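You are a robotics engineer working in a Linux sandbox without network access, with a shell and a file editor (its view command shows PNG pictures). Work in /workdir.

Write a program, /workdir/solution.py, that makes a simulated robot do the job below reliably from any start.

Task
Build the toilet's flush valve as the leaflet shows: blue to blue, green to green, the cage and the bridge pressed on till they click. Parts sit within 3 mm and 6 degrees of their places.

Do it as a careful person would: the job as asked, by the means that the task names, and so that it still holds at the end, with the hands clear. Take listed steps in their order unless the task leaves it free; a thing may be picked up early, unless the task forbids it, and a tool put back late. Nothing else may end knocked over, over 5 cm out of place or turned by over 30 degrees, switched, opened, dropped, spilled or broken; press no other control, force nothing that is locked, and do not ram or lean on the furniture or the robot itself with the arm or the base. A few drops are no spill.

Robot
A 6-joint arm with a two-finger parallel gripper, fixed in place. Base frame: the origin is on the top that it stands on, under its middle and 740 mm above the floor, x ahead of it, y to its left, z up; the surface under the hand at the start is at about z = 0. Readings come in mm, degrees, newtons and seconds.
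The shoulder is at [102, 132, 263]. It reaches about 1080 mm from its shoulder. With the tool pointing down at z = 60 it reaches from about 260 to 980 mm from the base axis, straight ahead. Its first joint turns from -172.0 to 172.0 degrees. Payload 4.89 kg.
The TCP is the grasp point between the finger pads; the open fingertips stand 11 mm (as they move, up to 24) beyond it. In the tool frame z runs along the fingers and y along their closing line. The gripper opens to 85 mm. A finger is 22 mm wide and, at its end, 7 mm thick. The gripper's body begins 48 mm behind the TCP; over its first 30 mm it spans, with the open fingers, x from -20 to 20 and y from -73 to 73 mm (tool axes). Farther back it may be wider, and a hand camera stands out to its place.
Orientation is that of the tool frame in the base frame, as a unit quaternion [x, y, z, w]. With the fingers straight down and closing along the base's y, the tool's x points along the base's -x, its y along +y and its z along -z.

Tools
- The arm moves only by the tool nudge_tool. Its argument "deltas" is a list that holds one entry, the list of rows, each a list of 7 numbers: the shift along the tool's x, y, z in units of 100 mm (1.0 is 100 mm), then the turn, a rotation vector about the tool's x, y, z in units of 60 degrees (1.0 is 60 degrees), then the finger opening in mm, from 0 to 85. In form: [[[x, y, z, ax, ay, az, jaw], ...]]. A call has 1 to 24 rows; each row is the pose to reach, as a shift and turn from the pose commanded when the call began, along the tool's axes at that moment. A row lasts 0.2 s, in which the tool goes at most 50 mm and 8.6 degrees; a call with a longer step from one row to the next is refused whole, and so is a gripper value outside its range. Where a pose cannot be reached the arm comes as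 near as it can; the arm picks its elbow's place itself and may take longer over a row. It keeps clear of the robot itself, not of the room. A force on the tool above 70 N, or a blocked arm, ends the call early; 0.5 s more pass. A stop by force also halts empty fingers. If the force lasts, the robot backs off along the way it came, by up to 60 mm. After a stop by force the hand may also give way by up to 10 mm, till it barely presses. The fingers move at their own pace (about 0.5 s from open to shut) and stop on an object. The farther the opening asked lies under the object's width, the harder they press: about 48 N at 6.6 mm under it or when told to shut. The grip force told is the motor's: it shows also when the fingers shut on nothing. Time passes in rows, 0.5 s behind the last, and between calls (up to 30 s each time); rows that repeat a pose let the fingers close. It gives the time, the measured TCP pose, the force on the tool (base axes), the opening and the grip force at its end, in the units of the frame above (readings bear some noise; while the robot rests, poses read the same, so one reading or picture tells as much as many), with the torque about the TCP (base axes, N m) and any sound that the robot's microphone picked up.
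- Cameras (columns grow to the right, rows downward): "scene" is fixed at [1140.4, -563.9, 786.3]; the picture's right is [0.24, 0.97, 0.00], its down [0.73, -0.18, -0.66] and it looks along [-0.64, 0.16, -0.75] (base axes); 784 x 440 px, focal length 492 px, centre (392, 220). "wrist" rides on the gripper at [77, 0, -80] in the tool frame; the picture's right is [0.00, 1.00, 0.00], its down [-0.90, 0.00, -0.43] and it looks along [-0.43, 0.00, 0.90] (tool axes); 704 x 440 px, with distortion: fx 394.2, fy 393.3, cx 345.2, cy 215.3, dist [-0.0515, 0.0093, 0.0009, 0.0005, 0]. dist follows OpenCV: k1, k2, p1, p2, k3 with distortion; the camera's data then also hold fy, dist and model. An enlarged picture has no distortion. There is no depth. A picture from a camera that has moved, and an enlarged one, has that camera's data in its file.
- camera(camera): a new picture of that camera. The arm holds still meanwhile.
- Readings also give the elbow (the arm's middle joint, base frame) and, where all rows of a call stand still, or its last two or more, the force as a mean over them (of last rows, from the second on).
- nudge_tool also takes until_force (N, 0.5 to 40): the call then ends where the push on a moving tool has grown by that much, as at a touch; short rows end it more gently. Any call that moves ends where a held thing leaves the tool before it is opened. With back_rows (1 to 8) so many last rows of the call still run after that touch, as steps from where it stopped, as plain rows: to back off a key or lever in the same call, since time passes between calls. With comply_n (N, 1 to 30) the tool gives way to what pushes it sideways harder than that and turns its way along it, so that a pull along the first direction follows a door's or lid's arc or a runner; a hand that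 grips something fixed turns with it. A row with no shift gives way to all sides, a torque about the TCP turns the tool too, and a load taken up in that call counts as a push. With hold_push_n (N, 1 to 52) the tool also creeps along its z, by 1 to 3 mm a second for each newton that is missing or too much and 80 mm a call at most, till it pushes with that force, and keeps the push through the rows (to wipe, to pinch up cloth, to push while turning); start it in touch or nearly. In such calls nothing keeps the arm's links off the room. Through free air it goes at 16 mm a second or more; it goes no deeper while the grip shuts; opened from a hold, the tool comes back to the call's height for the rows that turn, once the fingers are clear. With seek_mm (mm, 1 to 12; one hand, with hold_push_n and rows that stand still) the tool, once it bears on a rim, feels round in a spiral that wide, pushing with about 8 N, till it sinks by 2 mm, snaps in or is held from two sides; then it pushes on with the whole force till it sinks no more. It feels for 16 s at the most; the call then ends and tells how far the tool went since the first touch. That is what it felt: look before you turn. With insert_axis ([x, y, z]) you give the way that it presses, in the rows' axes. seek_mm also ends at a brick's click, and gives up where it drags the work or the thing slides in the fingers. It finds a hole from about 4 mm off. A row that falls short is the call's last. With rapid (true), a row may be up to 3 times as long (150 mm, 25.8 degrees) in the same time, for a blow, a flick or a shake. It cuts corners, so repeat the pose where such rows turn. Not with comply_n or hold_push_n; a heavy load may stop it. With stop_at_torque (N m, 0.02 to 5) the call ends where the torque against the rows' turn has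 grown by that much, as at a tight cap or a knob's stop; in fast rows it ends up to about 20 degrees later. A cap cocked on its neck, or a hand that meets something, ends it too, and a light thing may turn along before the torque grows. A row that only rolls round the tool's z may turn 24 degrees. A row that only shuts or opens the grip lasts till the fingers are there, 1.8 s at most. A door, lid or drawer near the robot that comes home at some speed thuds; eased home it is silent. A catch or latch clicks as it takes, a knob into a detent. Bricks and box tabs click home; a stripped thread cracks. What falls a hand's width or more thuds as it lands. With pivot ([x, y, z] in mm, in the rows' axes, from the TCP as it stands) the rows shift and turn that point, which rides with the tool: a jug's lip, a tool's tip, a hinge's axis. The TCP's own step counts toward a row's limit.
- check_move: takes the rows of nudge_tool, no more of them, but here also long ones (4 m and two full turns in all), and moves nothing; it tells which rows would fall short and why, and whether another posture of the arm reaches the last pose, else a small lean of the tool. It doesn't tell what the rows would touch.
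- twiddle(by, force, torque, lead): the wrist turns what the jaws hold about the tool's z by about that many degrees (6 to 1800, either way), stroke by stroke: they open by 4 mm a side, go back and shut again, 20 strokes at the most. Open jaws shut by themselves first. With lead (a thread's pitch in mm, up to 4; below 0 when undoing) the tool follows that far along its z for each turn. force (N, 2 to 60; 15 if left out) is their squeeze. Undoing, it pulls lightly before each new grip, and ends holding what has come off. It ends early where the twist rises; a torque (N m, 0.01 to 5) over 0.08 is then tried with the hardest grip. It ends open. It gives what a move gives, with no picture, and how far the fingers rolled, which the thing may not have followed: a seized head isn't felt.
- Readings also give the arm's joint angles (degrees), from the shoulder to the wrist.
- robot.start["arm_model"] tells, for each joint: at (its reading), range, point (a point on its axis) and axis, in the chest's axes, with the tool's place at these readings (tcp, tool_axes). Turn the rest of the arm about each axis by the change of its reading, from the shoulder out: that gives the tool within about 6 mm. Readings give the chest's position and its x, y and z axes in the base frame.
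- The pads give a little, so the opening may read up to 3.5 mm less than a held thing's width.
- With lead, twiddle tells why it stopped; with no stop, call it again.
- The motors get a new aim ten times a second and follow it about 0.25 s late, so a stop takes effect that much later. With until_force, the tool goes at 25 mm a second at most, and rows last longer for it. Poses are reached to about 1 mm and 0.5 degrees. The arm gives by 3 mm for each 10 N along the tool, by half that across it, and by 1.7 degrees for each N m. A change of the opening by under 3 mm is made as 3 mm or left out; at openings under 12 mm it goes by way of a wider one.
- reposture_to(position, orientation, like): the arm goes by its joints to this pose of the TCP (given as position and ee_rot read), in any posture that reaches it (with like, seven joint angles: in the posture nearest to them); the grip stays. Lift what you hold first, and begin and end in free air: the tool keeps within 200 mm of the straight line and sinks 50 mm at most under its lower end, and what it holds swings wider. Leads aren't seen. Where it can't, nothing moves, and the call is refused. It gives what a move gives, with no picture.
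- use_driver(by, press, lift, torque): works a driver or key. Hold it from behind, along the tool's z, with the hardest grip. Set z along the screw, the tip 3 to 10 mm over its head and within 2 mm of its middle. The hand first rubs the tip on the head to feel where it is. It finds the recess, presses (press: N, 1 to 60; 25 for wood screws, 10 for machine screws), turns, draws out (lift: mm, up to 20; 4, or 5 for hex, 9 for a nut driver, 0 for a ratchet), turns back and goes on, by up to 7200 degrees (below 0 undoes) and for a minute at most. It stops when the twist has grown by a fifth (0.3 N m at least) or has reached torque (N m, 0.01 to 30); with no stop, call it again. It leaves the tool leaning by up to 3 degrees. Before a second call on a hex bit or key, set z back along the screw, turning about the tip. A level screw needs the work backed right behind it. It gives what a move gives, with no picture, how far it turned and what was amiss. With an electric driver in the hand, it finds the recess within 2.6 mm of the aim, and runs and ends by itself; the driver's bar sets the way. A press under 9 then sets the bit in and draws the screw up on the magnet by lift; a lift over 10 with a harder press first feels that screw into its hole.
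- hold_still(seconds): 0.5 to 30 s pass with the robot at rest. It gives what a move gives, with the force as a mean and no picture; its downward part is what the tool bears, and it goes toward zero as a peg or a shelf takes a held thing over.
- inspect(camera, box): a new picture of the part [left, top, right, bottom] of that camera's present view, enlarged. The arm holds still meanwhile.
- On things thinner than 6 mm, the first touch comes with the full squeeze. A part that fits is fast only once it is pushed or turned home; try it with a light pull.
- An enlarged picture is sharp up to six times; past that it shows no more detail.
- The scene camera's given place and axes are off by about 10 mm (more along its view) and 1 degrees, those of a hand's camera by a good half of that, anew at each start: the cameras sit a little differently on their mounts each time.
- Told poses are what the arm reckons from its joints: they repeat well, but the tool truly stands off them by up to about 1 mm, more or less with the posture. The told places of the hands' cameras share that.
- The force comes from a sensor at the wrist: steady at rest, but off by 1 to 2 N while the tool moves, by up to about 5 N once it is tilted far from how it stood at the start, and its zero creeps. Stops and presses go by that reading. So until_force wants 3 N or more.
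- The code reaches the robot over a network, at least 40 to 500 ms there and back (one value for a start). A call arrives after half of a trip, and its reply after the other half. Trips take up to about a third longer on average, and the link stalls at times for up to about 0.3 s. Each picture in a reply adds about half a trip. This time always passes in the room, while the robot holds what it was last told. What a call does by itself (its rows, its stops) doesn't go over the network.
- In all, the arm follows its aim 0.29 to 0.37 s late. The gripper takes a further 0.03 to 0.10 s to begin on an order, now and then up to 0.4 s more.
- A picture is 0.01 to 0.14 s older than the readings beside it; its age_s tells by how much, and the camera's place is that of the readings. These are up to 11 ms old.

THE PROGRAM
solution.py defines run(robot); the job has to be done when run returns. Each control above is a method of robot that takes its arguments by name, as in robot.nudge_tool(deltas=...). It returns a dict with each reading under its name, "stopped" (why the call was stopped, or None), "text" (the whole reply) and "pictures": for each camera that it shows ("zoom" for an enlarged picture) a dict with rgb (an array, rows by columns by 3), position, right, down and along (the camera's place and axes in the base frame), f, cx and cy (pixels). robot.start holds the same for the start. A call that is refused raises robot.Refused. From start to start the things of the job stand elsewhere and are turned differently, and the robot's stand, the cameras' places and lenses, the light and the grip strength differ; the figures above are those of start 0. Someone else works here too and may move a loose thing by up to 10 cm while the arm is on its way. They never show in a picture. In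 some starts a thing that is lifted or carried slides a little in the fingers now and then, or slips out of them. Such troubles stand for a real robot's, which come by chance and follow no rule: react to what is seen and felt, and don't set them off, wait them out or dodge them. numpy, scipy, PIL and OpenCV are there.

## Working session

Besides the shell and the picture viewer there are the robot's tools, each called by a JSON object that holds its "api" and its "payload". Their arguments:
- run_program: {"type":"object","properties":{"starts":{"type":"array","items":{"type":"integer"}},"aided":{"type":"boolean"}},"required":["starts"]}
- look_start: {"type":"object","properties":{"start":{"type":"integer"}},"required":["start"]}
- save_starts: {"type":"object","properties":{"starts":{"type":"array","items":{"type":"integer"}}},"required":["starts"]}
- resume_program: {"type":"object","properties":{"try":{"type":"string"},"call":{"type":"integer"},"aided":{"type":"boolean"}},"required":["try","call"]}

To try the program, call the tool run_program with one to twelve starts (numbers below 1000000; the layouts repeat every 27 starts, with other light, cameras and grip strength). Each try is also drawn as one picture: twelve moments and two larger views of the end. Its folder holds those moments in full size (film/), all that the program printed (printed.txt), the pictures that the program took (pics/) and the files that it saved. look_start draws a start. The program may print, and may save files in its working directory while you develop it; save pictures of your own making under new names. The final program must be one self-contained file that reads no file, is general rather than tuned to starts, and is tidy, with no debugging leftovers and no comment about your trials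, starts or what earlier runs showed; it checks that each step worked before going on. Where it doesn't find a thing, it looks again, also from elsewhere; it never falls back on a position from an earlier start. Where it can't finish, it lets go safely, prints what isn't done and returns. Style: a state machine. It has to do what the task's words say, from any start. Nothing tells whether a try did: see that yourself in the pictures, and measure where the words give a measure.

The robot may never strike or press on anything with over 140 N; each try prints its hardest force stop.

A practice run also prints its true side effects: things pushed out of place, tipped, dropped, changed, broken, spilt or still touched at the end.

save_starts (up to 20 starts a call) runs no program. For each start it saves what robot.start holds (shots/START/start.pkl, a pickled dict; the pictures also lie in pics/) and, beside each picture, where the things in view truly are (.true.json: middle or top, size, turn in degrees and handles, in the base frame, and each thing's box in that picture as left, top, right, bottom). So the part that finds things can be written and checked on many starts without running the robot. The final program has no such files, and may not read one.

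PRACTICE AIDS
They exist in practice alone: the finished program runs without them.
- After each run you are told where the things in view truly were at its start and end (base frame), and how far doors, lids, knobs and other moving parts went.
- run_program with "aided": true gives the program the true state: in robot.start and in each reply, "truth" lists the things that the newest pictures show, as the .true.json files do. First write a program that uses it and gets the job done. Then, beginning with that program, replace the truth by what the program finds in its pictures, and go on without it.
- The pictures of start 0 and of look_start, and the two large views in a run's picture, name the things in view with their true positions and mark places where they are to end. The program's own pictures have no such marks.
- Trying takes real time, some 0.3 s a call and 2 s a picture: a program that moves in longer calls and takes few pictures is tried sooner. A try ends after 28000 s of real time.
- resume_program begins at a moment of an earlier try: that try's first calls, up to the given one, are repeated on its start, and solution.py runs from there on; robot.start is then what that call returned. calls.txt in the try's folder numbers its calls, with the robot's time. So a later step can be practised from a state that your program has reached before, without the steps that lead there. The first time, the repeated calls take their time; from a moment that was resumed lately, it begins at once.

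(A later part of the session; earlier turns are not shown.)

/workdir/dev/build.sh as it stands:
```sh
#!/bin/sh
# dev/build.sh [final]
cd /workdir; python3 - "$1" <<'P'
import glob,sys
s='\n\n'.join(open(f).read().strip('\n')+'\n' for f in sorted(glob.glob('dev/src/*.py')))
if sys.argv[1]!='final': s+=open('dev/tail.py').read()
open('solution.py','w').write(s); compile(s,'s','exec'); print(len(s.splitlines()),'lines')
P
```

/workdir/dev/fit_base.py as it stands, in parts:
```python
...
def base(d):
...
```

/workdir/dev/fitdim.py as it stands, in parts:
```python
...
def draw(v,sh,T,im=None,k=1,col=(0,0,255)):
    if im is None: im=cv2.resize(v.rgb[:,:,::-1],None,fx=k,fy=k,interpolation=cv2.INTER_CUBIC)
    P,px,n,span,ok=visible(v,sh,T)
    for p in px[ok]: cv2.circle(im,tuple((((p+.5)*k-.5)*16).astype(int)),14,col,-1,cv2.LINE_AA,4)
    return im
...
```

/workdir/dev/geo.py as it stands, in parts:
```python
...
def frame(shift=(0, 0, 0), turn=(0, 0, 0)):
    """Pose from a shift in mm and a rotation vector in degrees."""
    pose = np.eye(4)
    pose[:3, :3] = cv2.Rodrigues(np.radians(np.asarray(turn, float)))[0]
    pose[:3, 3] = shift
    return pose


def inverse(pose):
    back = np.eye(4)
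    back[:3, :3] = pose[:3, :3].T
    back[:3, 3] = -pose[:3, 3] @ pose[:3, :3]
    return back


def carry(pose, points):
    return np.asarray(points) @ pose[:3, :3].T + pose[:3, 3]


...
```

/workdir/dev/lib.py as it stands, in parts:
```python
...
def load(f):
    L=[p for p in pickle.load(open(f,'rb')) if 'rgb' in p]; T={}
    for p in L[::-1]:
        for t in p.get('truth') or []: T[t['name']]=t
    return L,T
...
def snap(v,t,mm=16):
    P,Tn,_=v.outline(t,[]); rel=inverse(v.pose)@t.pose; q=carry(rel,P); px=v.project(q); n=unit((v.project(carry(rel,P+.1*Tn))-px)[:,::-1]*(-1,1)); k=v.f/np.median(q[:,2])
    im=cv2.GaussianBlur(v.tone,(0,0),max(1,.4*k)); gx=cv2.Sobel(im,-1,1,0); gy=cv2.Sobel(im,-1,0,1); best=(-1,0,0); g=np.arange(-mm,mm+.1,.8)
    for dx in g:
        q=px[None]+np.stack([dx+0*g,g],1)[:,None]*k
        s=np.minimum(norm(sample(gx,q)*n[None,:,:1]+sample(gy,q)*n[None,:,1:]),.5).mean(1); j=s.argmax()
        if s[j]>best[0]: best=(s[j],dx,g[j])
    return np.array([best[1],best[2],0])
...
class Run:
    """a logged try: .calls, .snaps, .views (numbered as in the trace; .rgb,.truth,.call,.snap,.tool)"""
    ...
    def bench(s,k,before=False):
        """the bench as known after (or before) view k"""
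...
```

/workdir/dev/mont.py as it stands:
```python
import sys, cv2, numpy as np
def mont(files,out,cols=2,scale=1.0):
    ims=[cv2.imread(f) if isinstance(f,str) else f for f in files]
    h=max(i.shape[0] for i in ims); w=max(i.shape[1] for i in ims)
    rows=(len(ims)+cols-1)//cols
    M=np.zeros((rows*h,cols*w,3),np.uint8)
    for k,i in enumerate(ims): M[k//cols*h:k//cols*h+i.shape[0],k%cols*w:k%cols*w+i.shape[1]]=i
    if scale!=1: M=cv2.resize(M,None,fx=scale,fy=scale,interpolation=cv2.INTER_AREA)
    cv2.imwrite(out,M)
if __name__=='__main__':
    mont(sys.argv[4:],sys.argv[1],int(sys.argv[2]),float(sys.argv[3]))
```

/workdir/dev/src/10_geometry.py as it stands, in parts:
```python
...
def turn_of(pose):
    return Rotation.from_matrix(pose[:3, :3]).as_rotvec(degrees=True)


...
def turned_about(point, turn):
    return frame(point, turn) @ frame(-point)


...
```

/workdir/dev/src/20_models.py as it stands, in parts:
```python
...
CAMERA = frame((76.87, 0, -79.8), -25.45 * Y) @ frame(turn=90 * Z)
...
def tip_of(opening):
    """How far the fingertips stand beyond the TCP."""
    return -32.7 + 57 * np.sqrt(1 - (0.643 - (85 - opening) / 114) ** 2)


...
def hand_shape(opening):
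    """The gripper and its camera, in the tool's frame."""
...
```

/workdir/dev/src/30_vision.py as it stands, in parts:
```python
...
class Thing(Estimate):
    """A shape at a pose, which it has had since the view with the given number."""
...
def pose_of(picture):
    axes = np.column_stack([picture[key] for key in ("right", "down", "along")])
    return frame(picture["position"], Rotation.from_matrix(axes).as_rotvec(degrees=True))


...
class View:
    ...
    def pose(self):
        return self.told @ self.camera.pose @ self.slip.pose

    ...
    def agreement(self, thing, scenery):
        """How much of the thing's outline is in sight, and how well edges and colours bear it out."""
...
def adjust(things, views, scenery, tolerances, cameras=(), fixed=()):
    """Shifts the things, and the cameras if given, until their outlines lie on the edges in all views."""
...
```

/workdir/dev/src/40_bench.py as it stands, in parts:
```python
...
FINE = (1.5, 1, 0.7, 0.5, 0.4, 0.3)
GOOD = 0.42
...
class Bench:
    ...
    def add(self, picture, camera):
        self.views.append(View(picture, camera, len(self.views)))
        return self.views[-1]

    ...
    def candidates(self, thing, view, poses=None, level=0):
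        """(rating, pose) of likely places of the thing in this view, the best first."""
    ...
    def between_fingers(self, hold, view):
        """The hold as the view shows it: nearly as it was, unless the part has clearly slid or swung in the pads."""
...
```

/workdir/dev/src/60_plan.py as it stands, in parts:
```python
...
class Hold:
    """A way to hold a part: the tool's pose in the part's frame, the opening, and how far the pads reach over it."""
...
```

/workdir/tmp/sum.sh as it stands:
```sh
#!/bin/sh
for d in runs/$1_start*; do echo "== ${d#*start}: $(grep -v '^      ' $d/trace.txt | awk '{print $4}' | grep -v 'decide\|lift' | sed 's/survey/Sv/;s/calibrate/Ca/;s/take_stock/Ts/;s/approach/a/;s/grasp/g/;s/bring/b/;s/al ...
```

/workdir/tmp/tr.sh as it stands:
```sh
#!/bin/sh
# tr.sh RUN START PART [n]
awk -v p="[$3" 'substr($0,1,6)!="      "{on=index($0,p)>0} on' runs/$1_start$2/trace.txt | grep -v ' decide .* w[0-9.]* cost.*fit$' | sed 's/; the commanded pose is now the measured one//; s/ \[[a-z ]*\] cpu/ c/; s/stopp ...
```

{"api": "run_program", "payload": {"starts": [1001,1002,1003,1004,1005,1006,1007,1008,1009,1010,1011,1012]}}

```text
start 1001: the program ran to its end; ended at 468 s after 156 calls; force stops 0; side effects: none; picture: runs/029_start1001/film.png
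truly, at the start (base frame, mm): flush valve base middle [258.0, -501.0, 63.0], turned -132.0 degrees; valve seal middle [262.0, -236.0, 9.0], turned -107.0 degrees; overflow tube middle [365.0, -202.0, 43.0], turned -107.0 degrees; blue float middle [332.0, -706.0, 18.0], turned -98.0 degrees; green float middle [269.0, -706.0, 18.0], turned -45.0 degrees; large flush button middle [261.0, -793.0, 22.0], turned -55.0 degrees; small flush button middle [381.0, -677.0, 22.0], turned 3.0 degrees; valve cage middle [330.0, -271.0, 33.0], turned 123.0 degrees; button bridge middle [450.0, -827.0, 32.0], turned 84.0 degrees
truly, at the end (base frame, mm): flush valve base middle [258.0, -501.0, 63.0], turned -132.0 degrees; valve seal middle [258.0, -501.0, 35.0], turned -21.0 degrees; overflow tube middle [258.0, -501.0, 64.0], turned -160.0 degrees; blue float middle [297.0, -458.0, 54.0], turned -126.0 degrees; green float middle [220.0, -544.0, 80.0], turned 36.0 degrees; large flush button middle [271.0, -486.0, 134.0], turned -62.0 degrees; small flush button middle [245.0, -516.0, 134.0], turned -8.0 degrees; valve cage middle [258.0, -501.0, 61.0], turned -75.0 degrees; button bridge middle [258.0, -501.0, 122.0], turned -132.0 degrees; valve top tray middle [325.0, -735.0, 11.0], turned -90.0 degrees; flush valve leaflet middle [570.0, -500.0, 133.0], turned -90.0 degrees; valve body tray middle [285.0, -225.0, 9.0], turned -107.0 degrees
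The valve is built.

start 1002: the program ran to its end; ended at 402 s after 147 calls; force stops 0; side effects: none; picture: runs/029_start1002/film.png
truly, at the start (base frame, mm): flush valve base middle [265.0, -543.0, 63.0], turned -75.0 degrees; valve seal middle [271.0, -305.0, 9.0], turned -15.0 degrees; overflow tube middle [354.0, -271.0, 42.0], turned 15.0 degrees; blue float middle [313.0, -757.0, 18.0], turned 28.0 degrees; green float middle [250.0, -745.0, 18.0], turned -90.0 degrees; large flush button middle [368.0, -845.0, 22.0], turned 5.0 degrees; small flush button middle [381.0, -773.0, 22.0], turned -58.0 degrees; valve cage middle [373.0, -334.0, 47.0], turned -81.0 degrees; button bridge middle [261.0, -934.0, 18.0], turned -8.0 degrees; flush valve leaflet middle [570.0, -550.0, 133.0], turned -90.0 degrees; valve top tray middle [325.0, -785.0, 11.0], turned -90.0 degrees; valve body tray middle [306.0, -293.0, 9.0], turned -81.0 degrees
truly, at the end (base frame, mm): flush valve base middle [265.0, -544.0, 63.0], turned -75.0 degrees; valve seal middle [265.0, -543.0, 35.0], turned 81.0 degrees; overflow tube middle [266.0, -543.0, 64.0], turned 1.0 degrees; blue float middle [251.0, -488.0, 54.0], turned 45.0 degrees; green float middle [281.0, -600.0, 80.0], turned -95.0 degrees; large flush button middle [261.0, -525.0, 134.0], turned -5.0 degrees; small flush button middle [271.0, -563.0, 134.0], turned -127.0 degrees; valve cage middle [265.0, -544.0, 61.0], turned -92.0 degrees; button bridge middle [265.0, -544.0, 122.0], turned -75.0 degrees; flush valve leaflet middle [570.0, -550.0, 133.0], turned -90.0 degrees; valve top tray middle [325.0, -785.0, 11.0], turned -90.0 degrees; valve body tray middle [306.0,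 -293.0, 9.0], turned -81.0 degrees
The valve is built.

start 1003: the program ran to its end; ended at 515 s after 183 calls; force stops 0; side effects: none; picture: runs/029_start1003/film.png
truly, at the start (base frame, mm): flush valve base middle [532.0, -438.0, 63.0], turned -122.0 degrees; valve seal middle [736.0, -682.0, 9.0], turned 54.0 degrees; overflow tube middle [759.0, -612.0, 42.0], turned -41.0 degrees; blue float middle [371.0, -230.0, 18.0], turned 135.0 degrees; green float middle [407.0, -317.0, 18.0], turned 72.0 degrees; large flush button middle [245.0, -321.0, 22.0], turned 60.0 degrees; small flush button middle [341.0, -339.0, 22.0], turned -110.0 degrees; valve cage middle [639.0, -614.0, 33.0], turned 8.0 degrees; button bridge middle [323.0, -432.0, 31.0], turned -42.0 degrees; flush valve leaflet middle [340.0, -650.0, 133.0], turned 135.0 degrees; valve top tray middle [346.0, -311.0, 11.0], turned 135.0 degrees
truly, at the end (base frame, mm): flush valve base middle [532.0, -438.0, 63.0], turned -122.0 degrees; valve seal middle [532.0, -438.0, 35.0], turned 48.0 degrees; overflow tube middle [532.0, -438.0, 64.0], turned 10.0 degrees; blue float middle [562.0, -389.0, 54.0], turned 131.0 degrees; green float middle [502.0, -487.0, 80.0], turned 76.0 degrees; large flush button middle [542.0, -420.0, 134.0], turned 86.0 degrees; small flush button middle [521.0, -455.0, 134.0], turned -96.0 degrees; valve cage middle [532.0, -438.0, 61.0], turned -127.0 degrees; button bridge middle [532.0, -438.0, 122.0], turned -122.0 degrees; flush valve leaflet middle [340.0, -650.0, 133.0], turned 135.0 degrees; valve top tray middle [346.0, -311.0, 11.0], turned 135.0 degrees; valve body tray middle [679.0, -644.0, 9.0], turned 135.0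 degrees
The valve is built.

start 1004: the program ran to its end; ended at 522 s after 188 calls; force stops 0; side effects: none; picture: runs/029_start1004/film.png
truly, at the start (base frame, mm): flush valve base middle [330.0, -560.0, 63.0], turned 15.0 degrees; valve seal middle [269.0, -382.0, 9.0], turned -86.0 degrees; overflow tube middle [282.0, -298.0, 42.0], turned 158.0 degrees; blue float middle [248.0, -832.0, 18.0], turned -88.0 degrees; green float middle [246.0, -752.0, 18.0], turned -88.0 degrees; large flush button middle [303.0, -754.0, 22.0], turned -91.0 degrees; small flush button middle [340.0, -724.0, 22.0], turned -88.0 degrees; valve cage middle [373.0, -334.0, 33.0], turned 15.0 degrees; button bridge middle [405.0, -870.0, 31.0], turned -104.0 degrees; valve top tray middle [322.0, -790.0, 11.0], turned -89.0 degrees
truly, at the end (base frame, mm): flush valve base middle [330.0, -560.0, 63.0], turned 15.0 degrees; valve seal middle [330.0, -560.0, 35.0], turned -82.0 degrees; overflow tube middle [330.0, -561.0, 64.0], turned 149.0 degrees; blue float middle [274.0, -576.0, 54.0], turned -135.0 degrees; green float middle [386.0, -545.0, 80.0], turned -66.0 degrees; large flush button middle [311.0, -565.0, 134.0], turned -83.0 degrees; small flush button middle [349.0, -555.0, 134.0], turned -82.0 degrees; valve cage middle [330.0, -560.0, 61.0], turned -108.0 degrees; button bridge middle [330.0, -560.0, 122.0], turned 15.0 degrees; flush valve leaflet middle [570.0, -550.0, 133.0], turned -90.0 degrees; valve body tray middle [316.0, -333.0, 9.0], turned -86.0 degrees; valve top tray middle [322.0, -790.0, 11.0], turned -89.0 degrees
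The valve is built.

start 1005: the program ran to its end; ended at 538 s after 163 calls; force stops 0; side effects: none; picture: runs/029_start1005/film.png
truly, at the start (base frame, mm): flush valve base middle [261.0, -555.0, 63.0], turned -94.0 degrees; valve seal middle [246.0, -328.0, 9.0], turned 137.0 degrees; overflow tube middle [398.0, -360.0, 42.0], turned 39.0 degrees; blue float middle [250.0, -825.0, 18.0], turned -90.0 degrees; green float middle [250.0, -745.0, 18.0], turned -90.0 degrees; large flush button middle [355.0, -839.0, 22.0], turned -18.0 degrees; small flush button middle [325.0, -738.0, 22.0], turned -150.0 degrees; valve cage middle [252.0, -247.0, 33.0], turned 24.0 degrees; button bridge middle [320.0, -943.0, 19.0], turned 3.0 degrees; valve body tray middle [325.0, -315.0, 9.0], turned -90.0 degrees; flush valve leaflet middle [584.0, -561.0, 133.0], turned -90.0 degrees; thread tape reel middle [462.0, 7.0, 23.0], turned -90.0 degrees; thread tape reel middle [460.0, 10.0, 8.0], turned -90.0 degrees
truly, at the end (base frame, mm): flush valve base middle [261.0, -555.0, 63.0], turned -94.0 degrees; valve seal middle [260.0, -555.0, 35.0], turned 82.0 degrees; overflow tube middle [261.0, -555.0, 64.0], turned 46.0 degrees; blue float middle [265.0, -498.0, 54.0], turned -78.0 degrees; green float middle [257.0, -612.0, 80.0], turned -149.0 degrees; large flush button middle [262.0, -536.0, 134.0], turned -29.0 degrees; small flush button middle [260.0, -575.0, 134.0], turned -68.0 degrees; valve cage middle [261.0, -555.0, 61.0], turned 63.0 degrees; button bridge middle [261.0, -555.0, 122.0], turned -94.0 degrees; valve top tray middle [325.0, -785.0, 11.0], turned -90.0 degrees; flush valve leaflet middle [584.0,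 -561.0, 133.0], turned -90.0 degrees; valve body tray middle [325.0, -315.0, 9.0], turned -90.0 degrees
The valve is built.

start 1006: the program ran to its end; ended at 463 s after 169 calls; force stops 0; side effects: none; picture: runs/029_start1006/film.png
truly, at the start (base frame, mm): flush valve base middle [280.0, -524.0, 63.0], turned 4.0 degrees; valve seal middle [254.0, -373.0, 9.0], turned -86.0 degrees; overflow tube middle [314.0, -257.0, 42.0], turned -57.0 degrees; blue float middle [257.0, -800.0, 18.0], turned 127.0 degrees; green float middle [322.0, -740.0, 18.0], turned -20.0 degrees; large flush button middle [315.0, -837.0, 26.0], turned -91.0 degrees; small flush button middle [390.0, -790.0, 22.0], turned -172.0 degrees; valve cage middle [364.0, -370.0, 47.0], turned -86.0 degrees; button bridge middle [493.0, -821.0, 27.0], turned -160.0 degrees; valve body tray middle [300.0, -325.0, 9.0], turned -86.0 degrees
truly, at the end (base frame, mm): flush valve base middle [280.0, -524.0, 63.0], turned 4.0 degrees; valve seal middle [280.0, -524.0, 35.0], turned -30.0 degrees; overflow tube middle [280.0, -524.0, 64.0], turned -105.0 degrees; blue float middle [222.0, -529.0, 54.0], turned 131.0 degrees; green float middle [337.0, -520.0, 80.0], turned -77.0 degrees; large flush button middle [260.0, -525.0, 134.0], turned -89.0 degrees; small flush button middle [299.0, -523.0, 134.0], turned 169.0 degrees; valve cage middle [280.0, -524.0, 61.0], turned -104.0 degrees; button bridge middle [280.0, -524.0, 122.0], turned 4.0 degrees; flush valve leaflet middle [572.0, -534.0, 133.0], turned -90.0 degrees; valve body tray middle [302.0, -325.0, 9.0], turned -86.0 degrees; valve top tray middle [321.0, -778.0, 11.0], turned -91.0 degrees
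The valve is built.

start 1007: the program ran to its end; ended at 424 s after 148 calls; force stops 0; side effects: none; picture: runs/029_start1007/film.png
truly, at the start (base frame, mm): flush valve base middle [699.0, 87.0, 63.0], turned -175.0 degrees; valve seal middle [931.0, 86.0, 9.0], turned -175.0 degrees; overflow tube middle [974.0, -10.0, 42.0], turned -166.0 degrees; blue float middle [425.0, 100.0, 18.0], turned -180.0 degrees; green float middle [505.0, 100.0, 18.0], turned -180.0 degrees; large flush button middle [530.0, 47.0, 22.0], turned 97.0 degrees; small flush button middle [500.0, 7.0, 22.0], turned 7.0 degrees; valve cage middle [885.0, -35.0, 47.0], turned 180.0 degrees; button bridge middle [530.0, -73.0, 31.0], turned 3.0 degrees; valve top tray middle [465.0, 25.0, 11.0], turned -180.0 degrees; flush valve leaflet middle [697.0, -236.0, 133.0], turned -180.0 degrees
truly, at the end (base frame, mm): flush valve base middle [699.0, 87.0, 63.0], turned -175.0 degrees; valve seal middle [698.0, 87.0, 35.0], turned -71.0 degrees; overflow tube middle [699.0, 87.0, 64.0], turned -160.0 degrees; blue float middle [757.0, 92.0, 54.0], turned 176.0 degrees; green float middle [642.0, 82.0, 80.0], turned 109.0 degrees; large flush button middle [718.0, 88.0, 134.0], turned 99.0 degrees; small flush button middle [679.0, 85.0, 134.0], turned -6.0 degrees; valve cage middle [699.0, 87.0, 61.0], turned -172.0 degrees; button bridge middle [699.0, 87.0, 122.0], turned -175.0 degrees; valve top tray middle [465.0, 25.0, 11.0], turned -180.0 degrees; flush valve leaflet middle [697.0, -236.0, 133.0], turned -180.0 degrees; valve body tray middle [935.0, 25.0, 9.0], turned -180.0 degrees
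The valve is built.

start 1008: the program ran to its end; ended at 806 s after 268 calls; force stops 0; side effects: none; picture: runs/029_start1008/film.png
truly, at the start (base frame, mm): flush valve base middle [335.0, -546.0, 63.0], turned 147.0 degrees; valve seal middle [256.0, -306.0, 9.0], turned -61.0 degrees; overflow tube middle [350.0, -267.0, 42.0], turned -142.0 degrees; blue float middle [361.0, -782.0, 18.0], turned -179.0 degrees; green float middle [389.0, -855.0, 18.0], turned 138.0 degrees; large flush button middle [247.0, -749.0, 22.0], turned -15.0 degrees; small flush button middle [271.0, -802.0, 22.0], turned -108.0 degrees; valve cage middle [363.0, -368.0, 33.0], turned -38.0 degrees; button bridge middle [319.0, -698.0, 22.0], turned 0.0 degrees; thread tape reel middle [462.0, 7.0, 23.0], turned -90.0 degrees; flush valve leaflet middle [578.0, -436.0, 133.0], turned -91.0 degrees; thread tape reel middle [460.0, 10.0, 8.0], turned -90.0 degrees; valve body tray middle [325.0, -315.0, 9.0], turned -90.0 degrees
truly, at the end (base frame, mm): flush valve base middle [335.0, -546.0, 63.0], turned 147.0 degrees; valve seal middle [335.0, -545.0, 35.0], turned -95.0 degrees; overflow tube middle [334.0, -546.0, 64.0], turned -156.0 degrees; blue float middle [383.0, -577.0, 54.0], turned 148.0 degrees; green float middle [286.0, -514.0, 80.0], turned 27.0 degrees; large flush button middle [247.0, -749.0, 22.0], turned -15.0 degrees; small flush button middle [271.0, -802.0, 22.0], turned -108.0 degrees; valve cage middle [335.0, -546.0, 61.0], turned -137.0 degrees; button bridge middle [98.0, -590.0, 18.0], turned -150.0 degrees; valve top tray middle [325.0, -785.0, 11.0], turned -90.0 degrees; valve body tray middle [325.0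, -315.0, 9.0], turned -90.0 degrees
Not done: the bridge is not fitted; the blue button is not fitted; the green button is not fitted

start 1009: the program ran to its end; ended at 403 s after 153 calls; force stops 0; side effects: none; picture: runs/029_start1009/film.png
truly, at the start (base frame, mm): flush valve base middle [228.0, -453.0, 63.0], turned 14.0 degrees; valve seal middle [213.0, -220.0, 9.0], turned -8.0 degrees; overflow tube middle [333.0, -195.0, 43.0], turned -101.0 degrees; blue float middle [200.0, -725.0, 18.0], turned -90.0 degrees; green float middle [202.0, -668.0, 18.0], turned 14.0 degrees; large flush button middle [326.0, -654.0, 22.0], turned -96.0 degrees; small flush button middle [341.0, -698.0, 22.0], turned 22.0 degrees; valve cage middle [316.0, -267.0, 33.0], turned 84.0 degrees; button bridge middle [405.0, -773.0, 32.0], turned 155.0 degrees; valve top tray middle [275.0, -685.0, 11.0], turned -90.0 degrees; flush valve leaflet middle [527.0, -358.0, 133.0], turned -90.0 degrees
truly, at the end (base frame, mm): flush valve base middle [228.0, -453.0, 63.0], turned 14.0 degrees; blue float middle [172.0, -467.0, 54.0], turned -108.0 degrees; green float middle [285.0, -438.0, 80.0], turned -12.0 degrees; large flush button middle [209.0, -458.0, 134.0], turned -110.0 degrees; small flush button middle [248.0, -448.0, 134.0], turned 0.0 degrees; valve cage middle [228.0, -453.0, 61.0], turned -113.0 degrees; button bridge middle [228.0, -453.0, 122.0], turned 14.0 degrees; flush valve leaflet middle [527.0, -358.0, 133.0], turned -90.0 degrees; valve body tray middle [256.0, -226.0, 9.0], turned -101.0 degrees; valve top tray middle [275.0, -685.0, 11.0], turned -90.0 degrees
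The valve is built.

start 1010: the program ran to its end; ended at 477 s after 164 calls; force stops 0; side effects: none; picture: runs/029_start1010/film.png
truly, at the start (base frame, mm): flush valve base middle [268.0, -539.0, 63.0], turned 15.0 degrees; valve seal middle [219.0, -270.0, 9.0], turned -35.0 degrees; overflow tube middle [311.0, -273.0, 43.0], turned -106.0 degrees; blue float middle [288.0, -717.0, 18.0], turned -83.0 degrees; green float middle [197.0, -717.0, 18.0], turned 170.0 degrees; large flush button middle [334.0, -813.0, 22.0], turned -71.0 degrees; small flush button middle [339.0, -767.0, 22.0], turned 51.0 degrees; valve cage middle [285.0, -381.0, 33.0], turned -27.0 degrees; button bridge middle [287.0, -938.0, 24.0], turned 165.0 degrees
truly, at the end (base frame, mm): flush valve base middle [268.0, -539.0, 63.0], turned 15.0 degrees; valve seal middle [268.0, -540.0, 35.0], turned 15.0 degrees; overflow tube middle [268.0, -539.0, 64.0], turned -124.0 degrees; blue float middle [212.0, -554.0, 54.0], turned -47.0 degrees; green float middle [324.0, -524.0, 80.0], turned -135.0 degrees; large flush button middle [249.0, -545.0, 134.0], turned -68.0 degrees; small flush button middle [287.0, -534.0, 134.0], turned -4.0 degrees; valve cage middle [268.0, -539.0, 61.0], turned -9.0 degrees; button bridge middle [268.0, -539.0, 122.0], turned 15.0 degrees; flush valve leaflet middle [532.0, -519.0, 133.0], turned -91.0 degrees; valve body tray middle [231.0, -298.0, 9.0], turned -106.0 degrees; valve top tray middle [275.0, -785.0, 11.0], turned -90.0 degrees
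The valve is built.

start 1011: the program ran to its end; ended at 461 s after 164 calls; force stops 0; side effects: none; picture: runs/029_start1011/film.png
truly, at the start (base frame, mm): flush valve base middle [320.0, -551.0, 63.0], turned -152.0 degrees; valve seal middle [284.0, -270.0, 9.0], turned 86.0 degrees; overflow tube middle [389.0, -276.0, 43.0], turned -94.0 degrees; blue float middle [250.0, -825.0, 18.0], turned -90.0 degrees; green float middle [250.0, -745.0, 18.0], turned -90.0 degrees; large flush button middle [348.0, -743.0, 22.0], turned -93.0 degrees; small flush button middle [377.0, -809.0, 22.0], turned -66.0 degrees; valve cage middle [335.0, -366.0, 33.0], turned -50.0 degrees; button bridge middle [326.0, -921.0, 27.0], turned 14.0 degrees; valve body tray middle [317.0, -317.0, 9.0], turned -94.0 degrees; flush valve leaflet middle [586.0, -556.0, 133.0], turned -90.0 degrees; thread tape reel middle [462.0, 7.0, 23.0], turned -90.0 degrees; thread tape reel middle [460.0, 10.0, 8.0], turned -90.0 degrees
truly, at the end (base frame, mm): flush valve base middle [320.0, -552.0, 63.0], turned -152.0 degrees; overflow tube middle [320.0, -551.0, 64.0], turned -118.0 degrees; blue float middle [371.0, -524.0, 54.0], turned -105.0 degrees; green float middle [269.0, -578.0, 80.0], turned -64.0 degrees; large flush button middle [337.0, -542.0, 134.0], turned -88.0 degrees; small flush button middle [303.0, -561.0, 134.0], turned -62.0 degrees; valve cage middle [320.0, -552.0, 61.0], turned 110.0 degrees; button bridge middle [320.0, -552.0, 122.0], turned -152.0 degrees; flush valve leaflet middle [586.0, -556.0, 133.0], turned -90.0 degrees; valve top tray middle [325.0, -785.0, 11.0], turned -90.0 degrees; valve body tray middle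 [317.0, -317.0, 9.0], turned -94.0 degrees
The valve is built.

start 1012: the simulator could not run this start; take another
```

```bash
cd /workdir; ls runs/029_start1008 runs/029_start1008/pics | head -20; ls runs/029_start1008/pics | wc -l; sed -n '108,175p' runs/029_start1008/calls.txt | cut -c1-170
```

```text
runs/029_start1008:
calls.txt
film
film.png
pics
printed.txt
solution.py

runs/029_start1008/pics:
000_scene.json
000_scene.png
000_wrist.json
000_wrist.png
001_scene.json
001_scene.png
004_zoom.json
004_zoom.png
006_zoom.json
006_zoom.png
010_zoom.json
162
108 318.2 s nudge_tool
109 321.9 s nudge_tool
110 327.1 s nudge_tool
111 330.4 s nudge_tool
112 330.5 s inspect
113 334.1 s nudge_tool
114 334.2 s inspect
115 340.3 s nudge_tool
116 342.7 s nudge_tool
117 342.7 s inspect
118 347.9 s nudge_tool
119 348.0 s camera
120 354.2 s nudge_tool
121 354.2 s inspect
122 360.2 s nudge_tool
123 363.1 s nudge_tool
124 363.2 s inspect
125 368.9 s nudge_tool
126 373.8 s nudge_tool
127 376.3 s nudge_tool
128 376.4 s inspect
129 382.5 s nudge_tool
130 386.0 s nudge_tool
131 386.1 s inspect
132 393.4 s nudge_tool
133 394.7 s nudge_tool
134 394.8 s inspect
135 398.5 s nudge_tool
136 398.6 s inspect
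137 404.6 s nudge_tool
138 406.9 s nudge_tool
139 407.0 s inspect
140 411.0 s nudge_tool
141 411.0 s camera
142 416.3 s nudge_tool
143 416.4 s inspect
144 422.0 s nudge_tool
145 423.1 s nudge_tool
146 423.2 s inspect
147 429.5 s nudge_tool
148 429.6 s inspect
149 433.3 s nudge_tool
150 433.4 s inspect
151 437.2 s nudge_tool
152 439.0 s nudge_tool
153 441.9 s nudge_tool
154 441.9 s inspect
155 445.8 s nudge_tool
156 445.9 s inspect
157 452.1 s nudge_tool
158 454.4 s nudge_tool
159 454.5 s inspect
160 459.3 s nudge_tool
161 459.4 s camera
162 465.4 s nudge_tool
163 465.4 s inspect
164 471.1 s nudge_tool
165 474.0 s nudge_tool
166 474.1 s inspect
167 480.0 s nudge_tool
168 484.9 s nudge_tool
169 487.5 s nudge_tool
170 487.5 s inspect
171 495.1 s nudge_tool
172 499.2 s nudge_tool
173 499.2 s inspect
174 503.1 s nudge_tool
175 503.2 s inspect
```

View /workdir/runs/029_start1008/film.png

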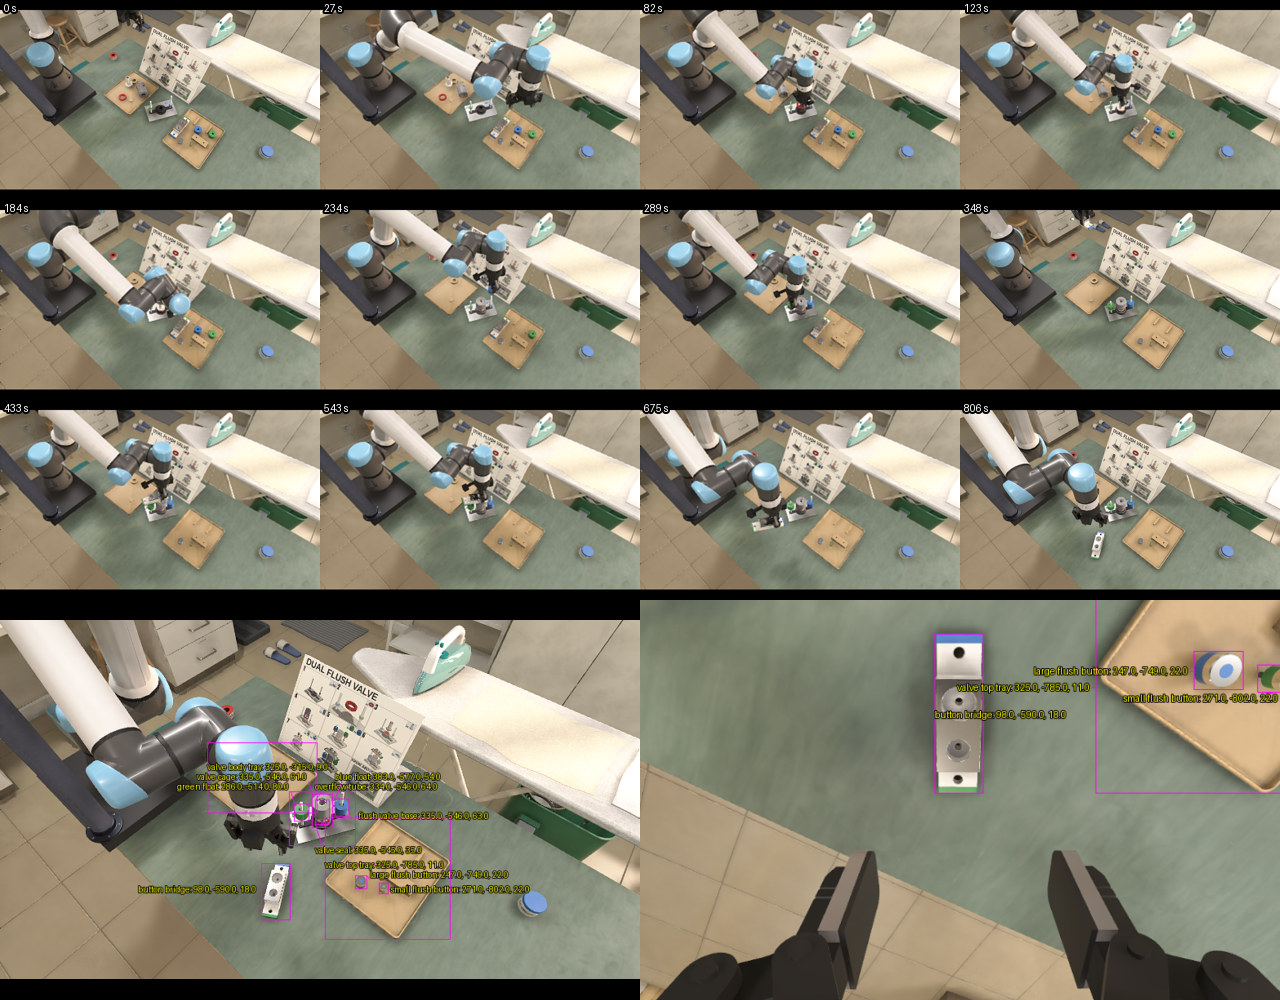

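```bash
cd /workdir && python3 - <<'E'
import cv2,numpy as np
ims=[]
for n in (107,112,114,117,121,124):
    import glob
    f=glob.glob(f'runs/029_start1008/pics/{n:03d}_*.png')
    if not f: f=sorted(g for g in glob.glob('runs/029_start1008/pics/*_zoom.png') if int(g.split('/')[-1][:3])<=n)[-1:]
    im=cv2.resize(cv2.imread(f[0]),(528,330)); cv2.putText(im,f[0].split('/')[-1],(5,20),0,.6,(0,0,255),2); ims.append(im)
cv2.imwrite('tmp/o.png',np.vstack([np.hstack(ims[i:i+2]) for i in (0,2,4)]))
E
```

```text
(no output)
```

View /workdir/tmp/o.png

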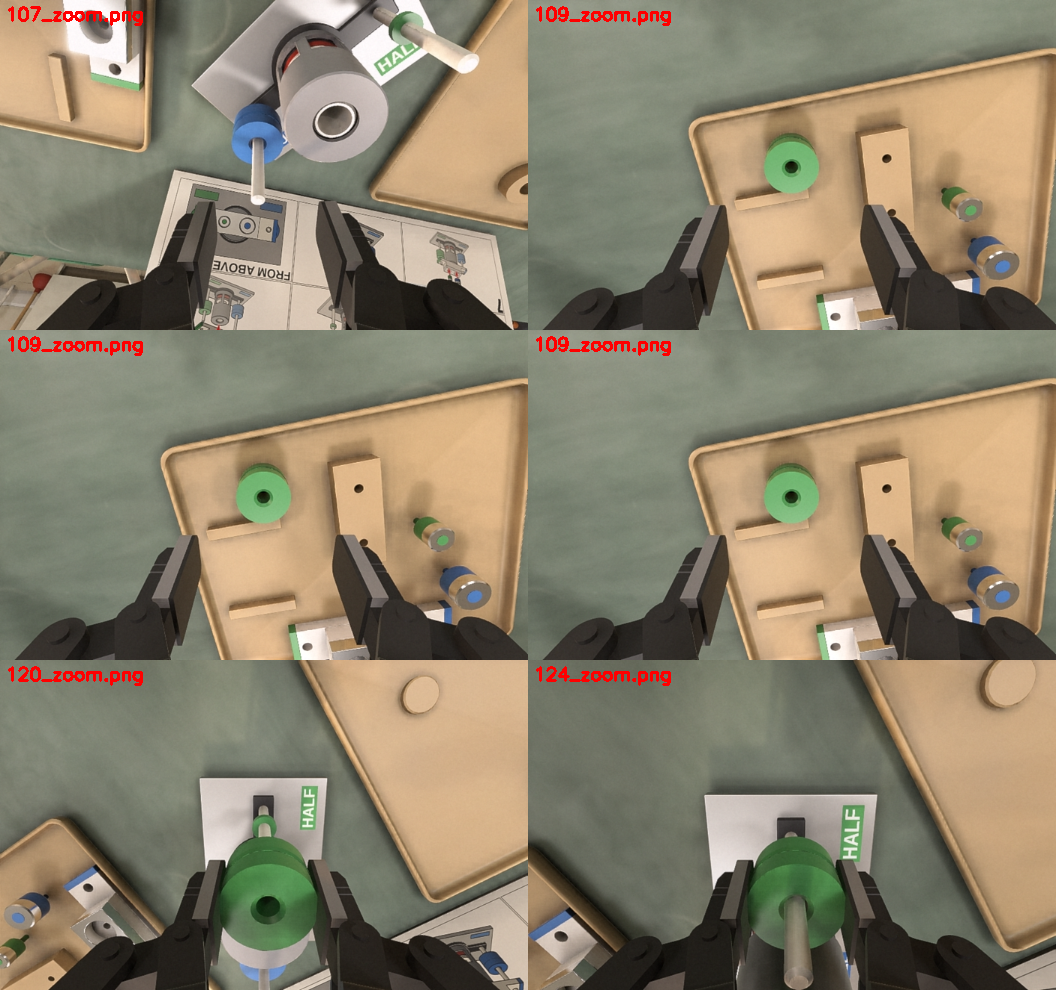

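```bash
cd /workdir && sh dev/build.sh
```

```text
2052 lines
```

{"api": "run_program", "payload": {"starts": [1008], "aided": true}}

```text
start 1008: the program ran to its end; ended at 454 s after 160 calls; force stops 0; side effects: none; picture: runs/030_start1008/film.png
truly, at the start (base frame, mm): flush valve base middle [335.0, -546.0, 63.0], turned 147.0 degrees; valve seal middle [256.0, -306.0, 9.0], turned -61.0 degrees; overflow tube middle [350.0, -267.0, 42.0], turned -142.0 degrees; blue float middle [361.0, -782.0, 18.0], turned -179.0 degrees; green float middle [389.0, -855.0, 18.0], turned 138.0 degrees; large flush button middle [247.0, -749.0, 22.0], turned -15.0 degrees; small flush button middle [271.0, -802.0, 22.0], turned -108.0 degrees; valve cage middle [363.0, -368.0, 33.0], turned -38.0 degrees; button bridge middle [319.0, -698.0, 22.0], turned 0.0 degrees; thread tape reel middle [462.0, 7.0, 23.0], turned -90.0 degrees; flush valve leaflet middle [578.0, -436.0, 133.0], turned -91.0 degrees; thread tape reel middle [460.0, 10.0, 8.0], turned -90.0 degrees; valve body tray middle [325.0, -315.0, 9.0], turned -90.0 degrees
truly, at the end (base frame, mm): flush valve base middle [335.0, -546.0, 63.0], turned 147.0 degrees; valve seal middle [334.0, -546.0, 35.0], turned -36.0 degrees; blue float middle [384.0, -577.0, 54.0], turned 147.0 degrees; green float middle [286.0, -514.0, 80.0], turned 37.0 degrees; large flush button middle [351.0, -556.0, 134.0], turned 1.0 degrees; small flush button middle [318.0, -534.0, 134.0], turned -96.0 degrees; valve cage middle [335.0, -546.0, 61.0], turned -136.0 degrees; button bridge middle [335.0, -546.0, 122.0], turned 147.0 degrees; flush valve leaflet middle [578.0, -436.0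, 133.0], turned -91.0 degrees; valve body tray middle [325.0, -315.0, 9.0], turned -90.0 degrees; valve top tray middle [325.0, -785.0, 11.0], turned -90.0 degrees
The valve is built.
```

```bash
cd /workdir && sh tmp/sum.sh 030 | cut -c1-400; sh tmp/tr.sh 030 1008 bridge 44
```

```text
== 1008: Sv Ca Ts + + + + + + a g b l l i stuck b l l i r c | + finish 
 307.2 #103 v30 tick_off c0 at [271.2, -494.0, 202.7] w45.5
 307.2 #103 v30 decide c3 at [271.2, -494.0, 202.7] w45.5 cost20 lean0 open60 
 318.3 #106 v31 approach c4 at [319.6, -696.9, 124.0] w60.7 cost18 lean0 open60 
      track bridge share1.00 [0.0, -0.4, -0.5] mark0.78
 328.8 #108 v31 grasp c0 at [319.1, -697.8, 38.7] w38.0
 332.5 #109 v31 lift c0 at [319.2, -697.8, 159.9] w38.0
 332.5 #109 v31 decide c0 at [319.2, -697.8, 159.9] w38.0 cost18 lean0 open60 
 341.1 #111 v31 bring c0 at [334.5, -545.1, 200.5] w38.0 cost10 lean0 open46 fit
 345.4 #113 v32 align c1 at [334.5, -545.2, 167.0] w38.0 cost6 lean0 open46 fit
      held [-0.0, -0.0, -0.0] [0.0, 0.1, 0.0] share1.00 mark0.78
 345.4 #114 v33 align c2 at [334.4, -545.0, 166.8] w38.0 cost6 lean0 open46 fit
      held [-0.0, -0.0, -0.0] [0.1, 0.1, 0.1] share1.00 mark0.75
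 350.8 #115 v33 insert c0 at [334.9, -546.1, 139.8] w38.0
 354.6 #118 v34 release c0 at [334.6, -545.5, 190.5] w46.5
      under share0.28 mark0.70
 363.0 #122 v34 press c0 at [333.9, -545.3, 182.9] w0.0
      #119 row 10: the force on the tool changed by as much as was asked; the commanded po | None F[0.1, -0.9, 2.2]
      #121 None | snap F[-3.2, 9.8, 38.1]
 363.0 #122 v34 decide c0 at [333.9, -545.3, 182.9] w0.0 cost5 lean0 openNone 
 365.2 #124 v35 check c1 at [315.2, -530.3, 245.1] w0.0
      track base share0.41 [-0.1, 0.1, 0.0] mark0.78 fresh
      off [-0.1, 0.3, -0.1] tilt0.6 r0.67 base0.57
```

```bash
cd /workdir && ls runs/029_start1008/pics/*.png | sed 's/.*\///;s/.png//' | tr '\n' ' ' | cut -c300-900; cat runs/029_start1008/pics/124_zoom.json | head -c 700; echo; python3 - <<'E'
import cv2,numpy as np,glob
F=sorted(glob.glob('runs/029_start1008/pics/*_zoom.png'))
F=[f for f in F if int(f.split('/')[-1][:3])>124][1:7]
ims=[]
for f in F:
    im=cv2.resize(cv2.imread(f),(528,330)); cv2.putText(im,f.split('/')[-1],(5,20),0,.6,(0,0,255),2); ims.append(im)
cv2.imwrite('tmp/o.png',np.vstack([np.hstack(ims[i:i+2]) for i in (0,2,4)]))
E
```

```text
 132_zoom 139_zoom 141_zoom 144_zoom 147_scene 149_zoom 152_zoom 157_zoom 160_zoom 164_zoom 166_zoom 169_zoom 171_scene 173_zoom 176_zoom 178_zoom 181_zoom 185_zoom 187_zoom 190_zoom 193_scene 195_zoom 198_zoom 203_zoom 206_zoom 208_zoom 212_zoom 214_scene 216_zoom 219_zoom 221_zoom 223_zoom 230_zoom 232_zoom 237_zoom 239_zoom 246_zoom 251_zoom 257_zoom 262_zoom 269_zoom 274_zoom 280_zoom 285_zoom 293_zoom 295_zoom 301_zoom 303_zoom 
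{"position": [231.6, -480.2, 182.8], "right": [0.5377, 0.8431, 0.0069], "down": [0.8027, -0.5144, 0.3018], "along": [0.258, -0.1568, -0.9534], "f": 374.6, "cx": 345.3, "cy": 216.6, "age_s": 0.039}
```

View /workdir/tmp/o.png

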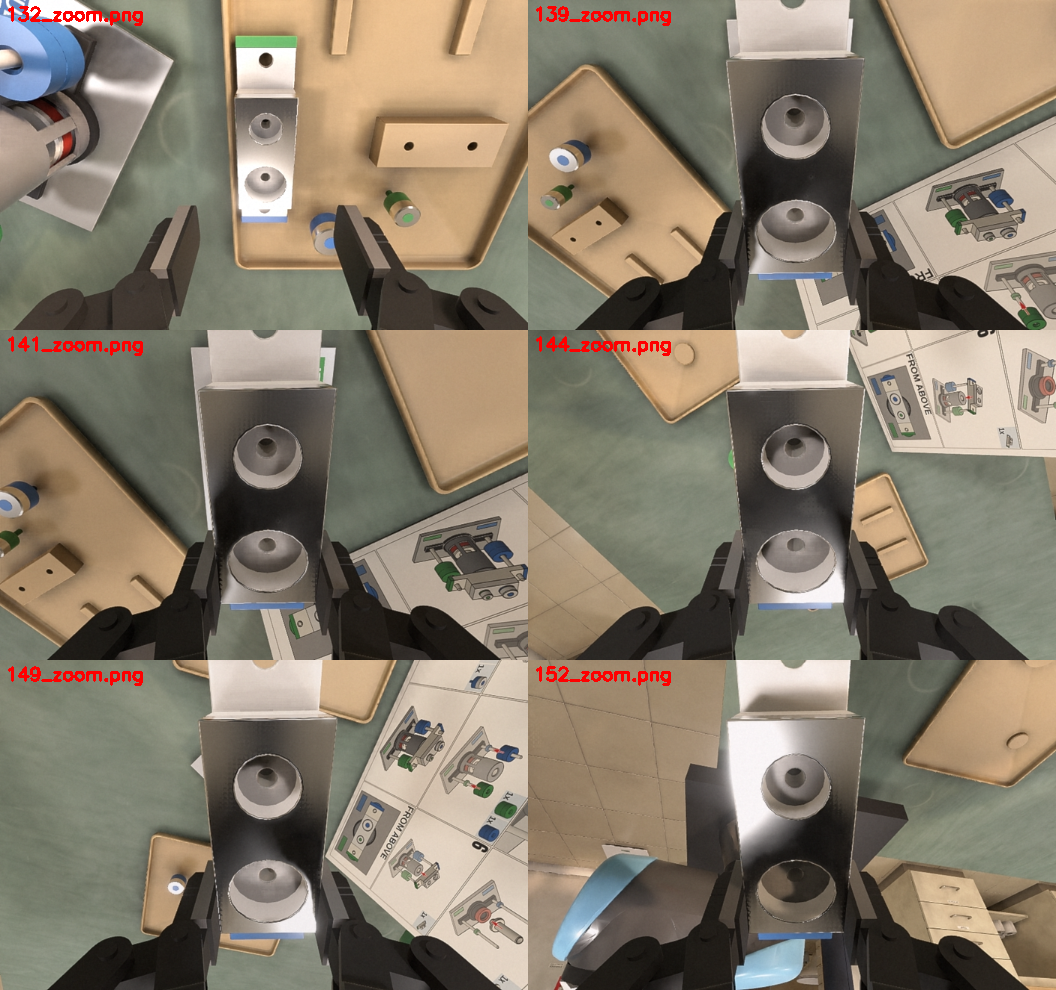

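```bash
cd /workdir && sed -n '/def bench/,$p' dev/lib.py | head -24; cat > tmp/f1.py <<'E'
exec(open('/workdir/dev/lib.py').read())
import json
R=Run('030_start1008'); b=R.bench(32,True)
hold0=R.views[32].snap.get('hold'); print(list(R.views[32].snap))
def pic(n,run='029_start1008'):
    f=f'/workdir/runs/{run}/pics/{n:03d}_zoom'; p=json.load(open(f+'.json')); p['rgb']=cv2.imread(f+'.png')[:,:,::-1].copy(); return p
part=b.parts[0]; part.pose=None
print(part.name,hold0 if not isinstance(hold0,np.ndarray) else hold0[:3,3])
E
python3 tmp/f1.py
```

```text
    def bench(s,k,before=False):
        """the bench as known after (or before) view k"""
        x=s.views[k].snap
        if before: x=[y for y in s.snaps if y['call']<s.views[k].call][-1]
        b=Bench(); b.wrist_camera,b.scene_camera,b.views,b.settled=s.cam,s.scam,s.views[:k+1],True
        for p in list(b.parts):
            if p.name in x['parts']: p.pose=x['parts'][p.name]
            else: b.join(p)
        b.base.pose,b.leaflet.pose=x['base'],x['leaflet']
        for t,P in zip(b.trays,x['trays']):
            t.pose=P
            if P is not None:
                t.shape=max([(b.rating(Thing(h(Shape()),P),[v for v in s.views[:6] if v.hand]),h) for h in (with_body_holders,with_top_holders)],key=first)[1](tray_shape())
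        return b
    def moves(s,a,b):
        for i in range(a,b+1):
            n,kw,r=s.calls[i]
            if n=='nudge_tool' and not isinstance(r,str): print(i,r['time_s'],len(kw['deltas'][0]),'jaw',kw['deltas'][0][-1][-1],r['position'],r['ft_force'],'w',r['grip_width'],r['grip_force'],str(r['stopped'])[:30],r.get('heard'))
def crop(v,things,c,r=80,k=3,scenery=(),size=400):
    im=draw(v,things,v.rgb,k,scenery); r=int(r*k); x,y=(v.pixels(np.array(c,float))*k).astype(int)
    im=cv2.copyMakeBorder(im,r,r,r,r,cv2.BORDER_CONSTANT); return cv2.resize(im[max(y,0):y+2*r,max(x,0):x+2*r],(size,size),interpolation=cv2.INTER_AREA)
PARTS=None
def light_bench(s):
    global PARTS
['state', 'call', 'view', 'base', 'parts', 'cam', 'scam', 'trays', 'leaflet', 'hold', 'tool', 'goal', 'hand']
bridge [-0.06  0.03 34.87]
```

```bash
cd /workdir && cat >> tmp/f1.py <<'E'
hold=Hold(part,hold0,38); out=[]
base0=b.base.pose
for n in (139,141,144,149,157,160,164,166):
    p=pic(n); v=b.add(p,b.wrist_camera); tool=pose_of(p)@inverse(CAMERA)
    H=lambda:[Thing(hand_shape(38),tool),Thing(part.shape,tool@inverse(hold.pose))]
    v.hand=H(); hold=b.between_fingers(hold,v); v.hand=H()
    b.base.pose=base0
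    sh,mk=v.agreement(b.base,b.scenery)
    C=b.candidates(b.base,v,[base0])
    print(n,tool[:3,3].round(),'hold',hold.pose[:3,3].round(1),turn_of(inverse(hold0)@hold.pose).round(1),f'share {sh:.2f} mark {mk:.2f} least {GOOD*sh/(sh+.15):.2f} refit {C[0][0]:.2f}',(C[0][1]-base0)[:3,3].round(1))
    if n in(139,141): out.append(draw(v,[b.base],p['rgb'],1,b.scenery))
cv2.imwrite('/workdir/tmp/o.png',np.hstack([o[:,200:520] for o in out]))
E
python3 tmp/f1.py
```

```text
['state', 'call', 'view', 'base', 'parts', 'cam', 'scam', 'trays', 'leaflet', 'hold', 'tool', 'goal', 'hand']
bridge [-0.06  0.03 34.87]
139 [ 334. -544.  201.] hold [-0.1  0.  34.9] [ 0. -0. -0.] share 0.15 mark 0.13 least 0.21 refit 0.08 [-0.  -0.9 -0. ]
141 [ 334. -545.  167.] hold [-0.1  0.  34.9] [ 0. -0. -0.] share 0.20 mark 0.30 least 0.24 refit 0.17 [3.8 1.6 0. ]
144 [ 361. -505.  370.] hold [-0.1  0.  34.9] [ 0. -0. -0.] share 0.18 mark 0.12 least 0.23 refit 0.08 [ 3.3 14.7  0. ]
149 [ 326. -497.  330.] hold [-0.1  0.  34.9] [ 0. -0. -0.] share 0.08 mark 0.12 least 0.14 refit 0.05 [-2.2  5.2  0. ]
157 [ 318. -778.  282.] hold [-0.1  0.  34.9] [ 0. -0. -0.] share 0.23 mark 0.68 least 0.26 refit 0.45 [-0.7  0.6  0. ]
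160 [ 368. -293.  276.] hold [-0.1  0.  34.9] [ 0. -0. -0.] share 0.85 mark 0.76 least 0.36 refit 0.64 [0.3 0.4 0. ]
164 [ 335. -545.  201.] hold [-0.1  0.  34.9] [ 0. -0. -0.] share 0.15 mark 0.13 least 0.21 refit 0.08 [-0.1 -1.1 -0. ]
166 [ 335. -545.  167.] hold [-0.1  0.  34.9] [ 0. -0. -0.] share 0.17 mark 0.30 least 0.22 refit 0.12 [-0.2  5.4  0. ]
```

View /workdir/tmp/o.png

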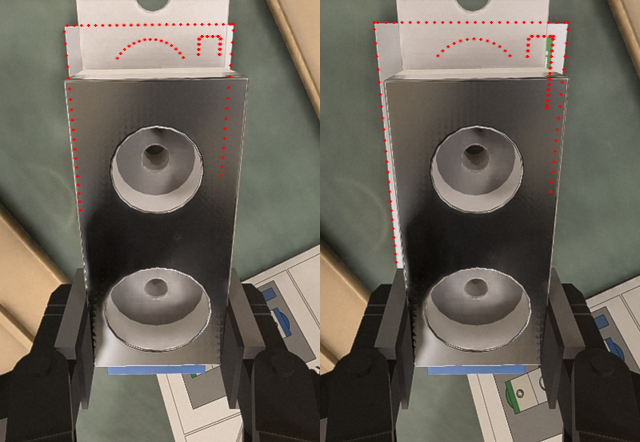

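```bash
cd /workdir && cat > tmp/f2.py <<'E'
exec(open('/workdir/tmp/f1.py').read().split("hold=Hold(part")[0])
hold=Hold(part,hold0,38)
p=pic(139); v=b.add(p,b.wrist_camera); tool=pose_of(p)@inverse(CAMERA)
held=Thing(part.shape,tool@inverse(hold.pose)); v.hand=[Thing(hand_shape(38),tool)]
print('mark as planned',v.agreement(held,[]))
o1=draw(v,[held],p['rgb'])
w=R.views[32]; o0=draw(w,[Thing(part.shape,w.tool@inverse(hold0))],w.rgb)
res=[]; E0=held.pose; pads=carry(tool,(tip_of(38)-10)*Z); held.doubt=np.array([4,.5,4,1,7,1])
for dx,dz,sw in itertools.product((-12,0,12),(-8,0,8),range(-45,46,9)):
    held.pose=frame(dx*tool[:3,0]+dz*Z)@turned_about(pads,sw*tool[:3,1])@E0
    adjust([held],[v],[],(3,2.5,2,2)+FINE+FINE[-2:]); res.append((v.agreement(held,[])[1],held.pose))
res.sort(key=first,reverse=True)
for r,P in res[:5]: c=inverse(E0)@P; print(round(r,2),c[:3,3].round(1),turn_of(c).round(1))
held.pose=res[0][1]; o2=draw(v,[held],p['rgb'])
cv2.imwrite('/workdir/tmp/o.png',np.hstack([o[:,200:520] for o in (o0,o1,o2)]))
E
python3 tmp/f2.py
```

```text
['state', 'call', 'view', 'base', 'parts', 'cam', 'scam', 'trays', 'leaflet', 'hold', 'tool', 'goal', 'hand']
bridge [-0.06  0.03 34.87]
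mark as planned (np.float64(1.0), np.float64(0.16654538711621936))
0.37 [15.5 -0.4 10.6] [  2.8 -38.7  -2.2]
0.35 [-1.8  0.1 10.8] [  0.2 -42.6  -0.3]
0.35 [24.4  0.7  8.3] [ -0.4 -25.8  -0.5]
0.34 [11.4 -0.6  3.8] [  2.1 -34.5  -0.7]
0.32 [20.9  0.2  9.7] [  1.1 -31.8  -1.1]
```

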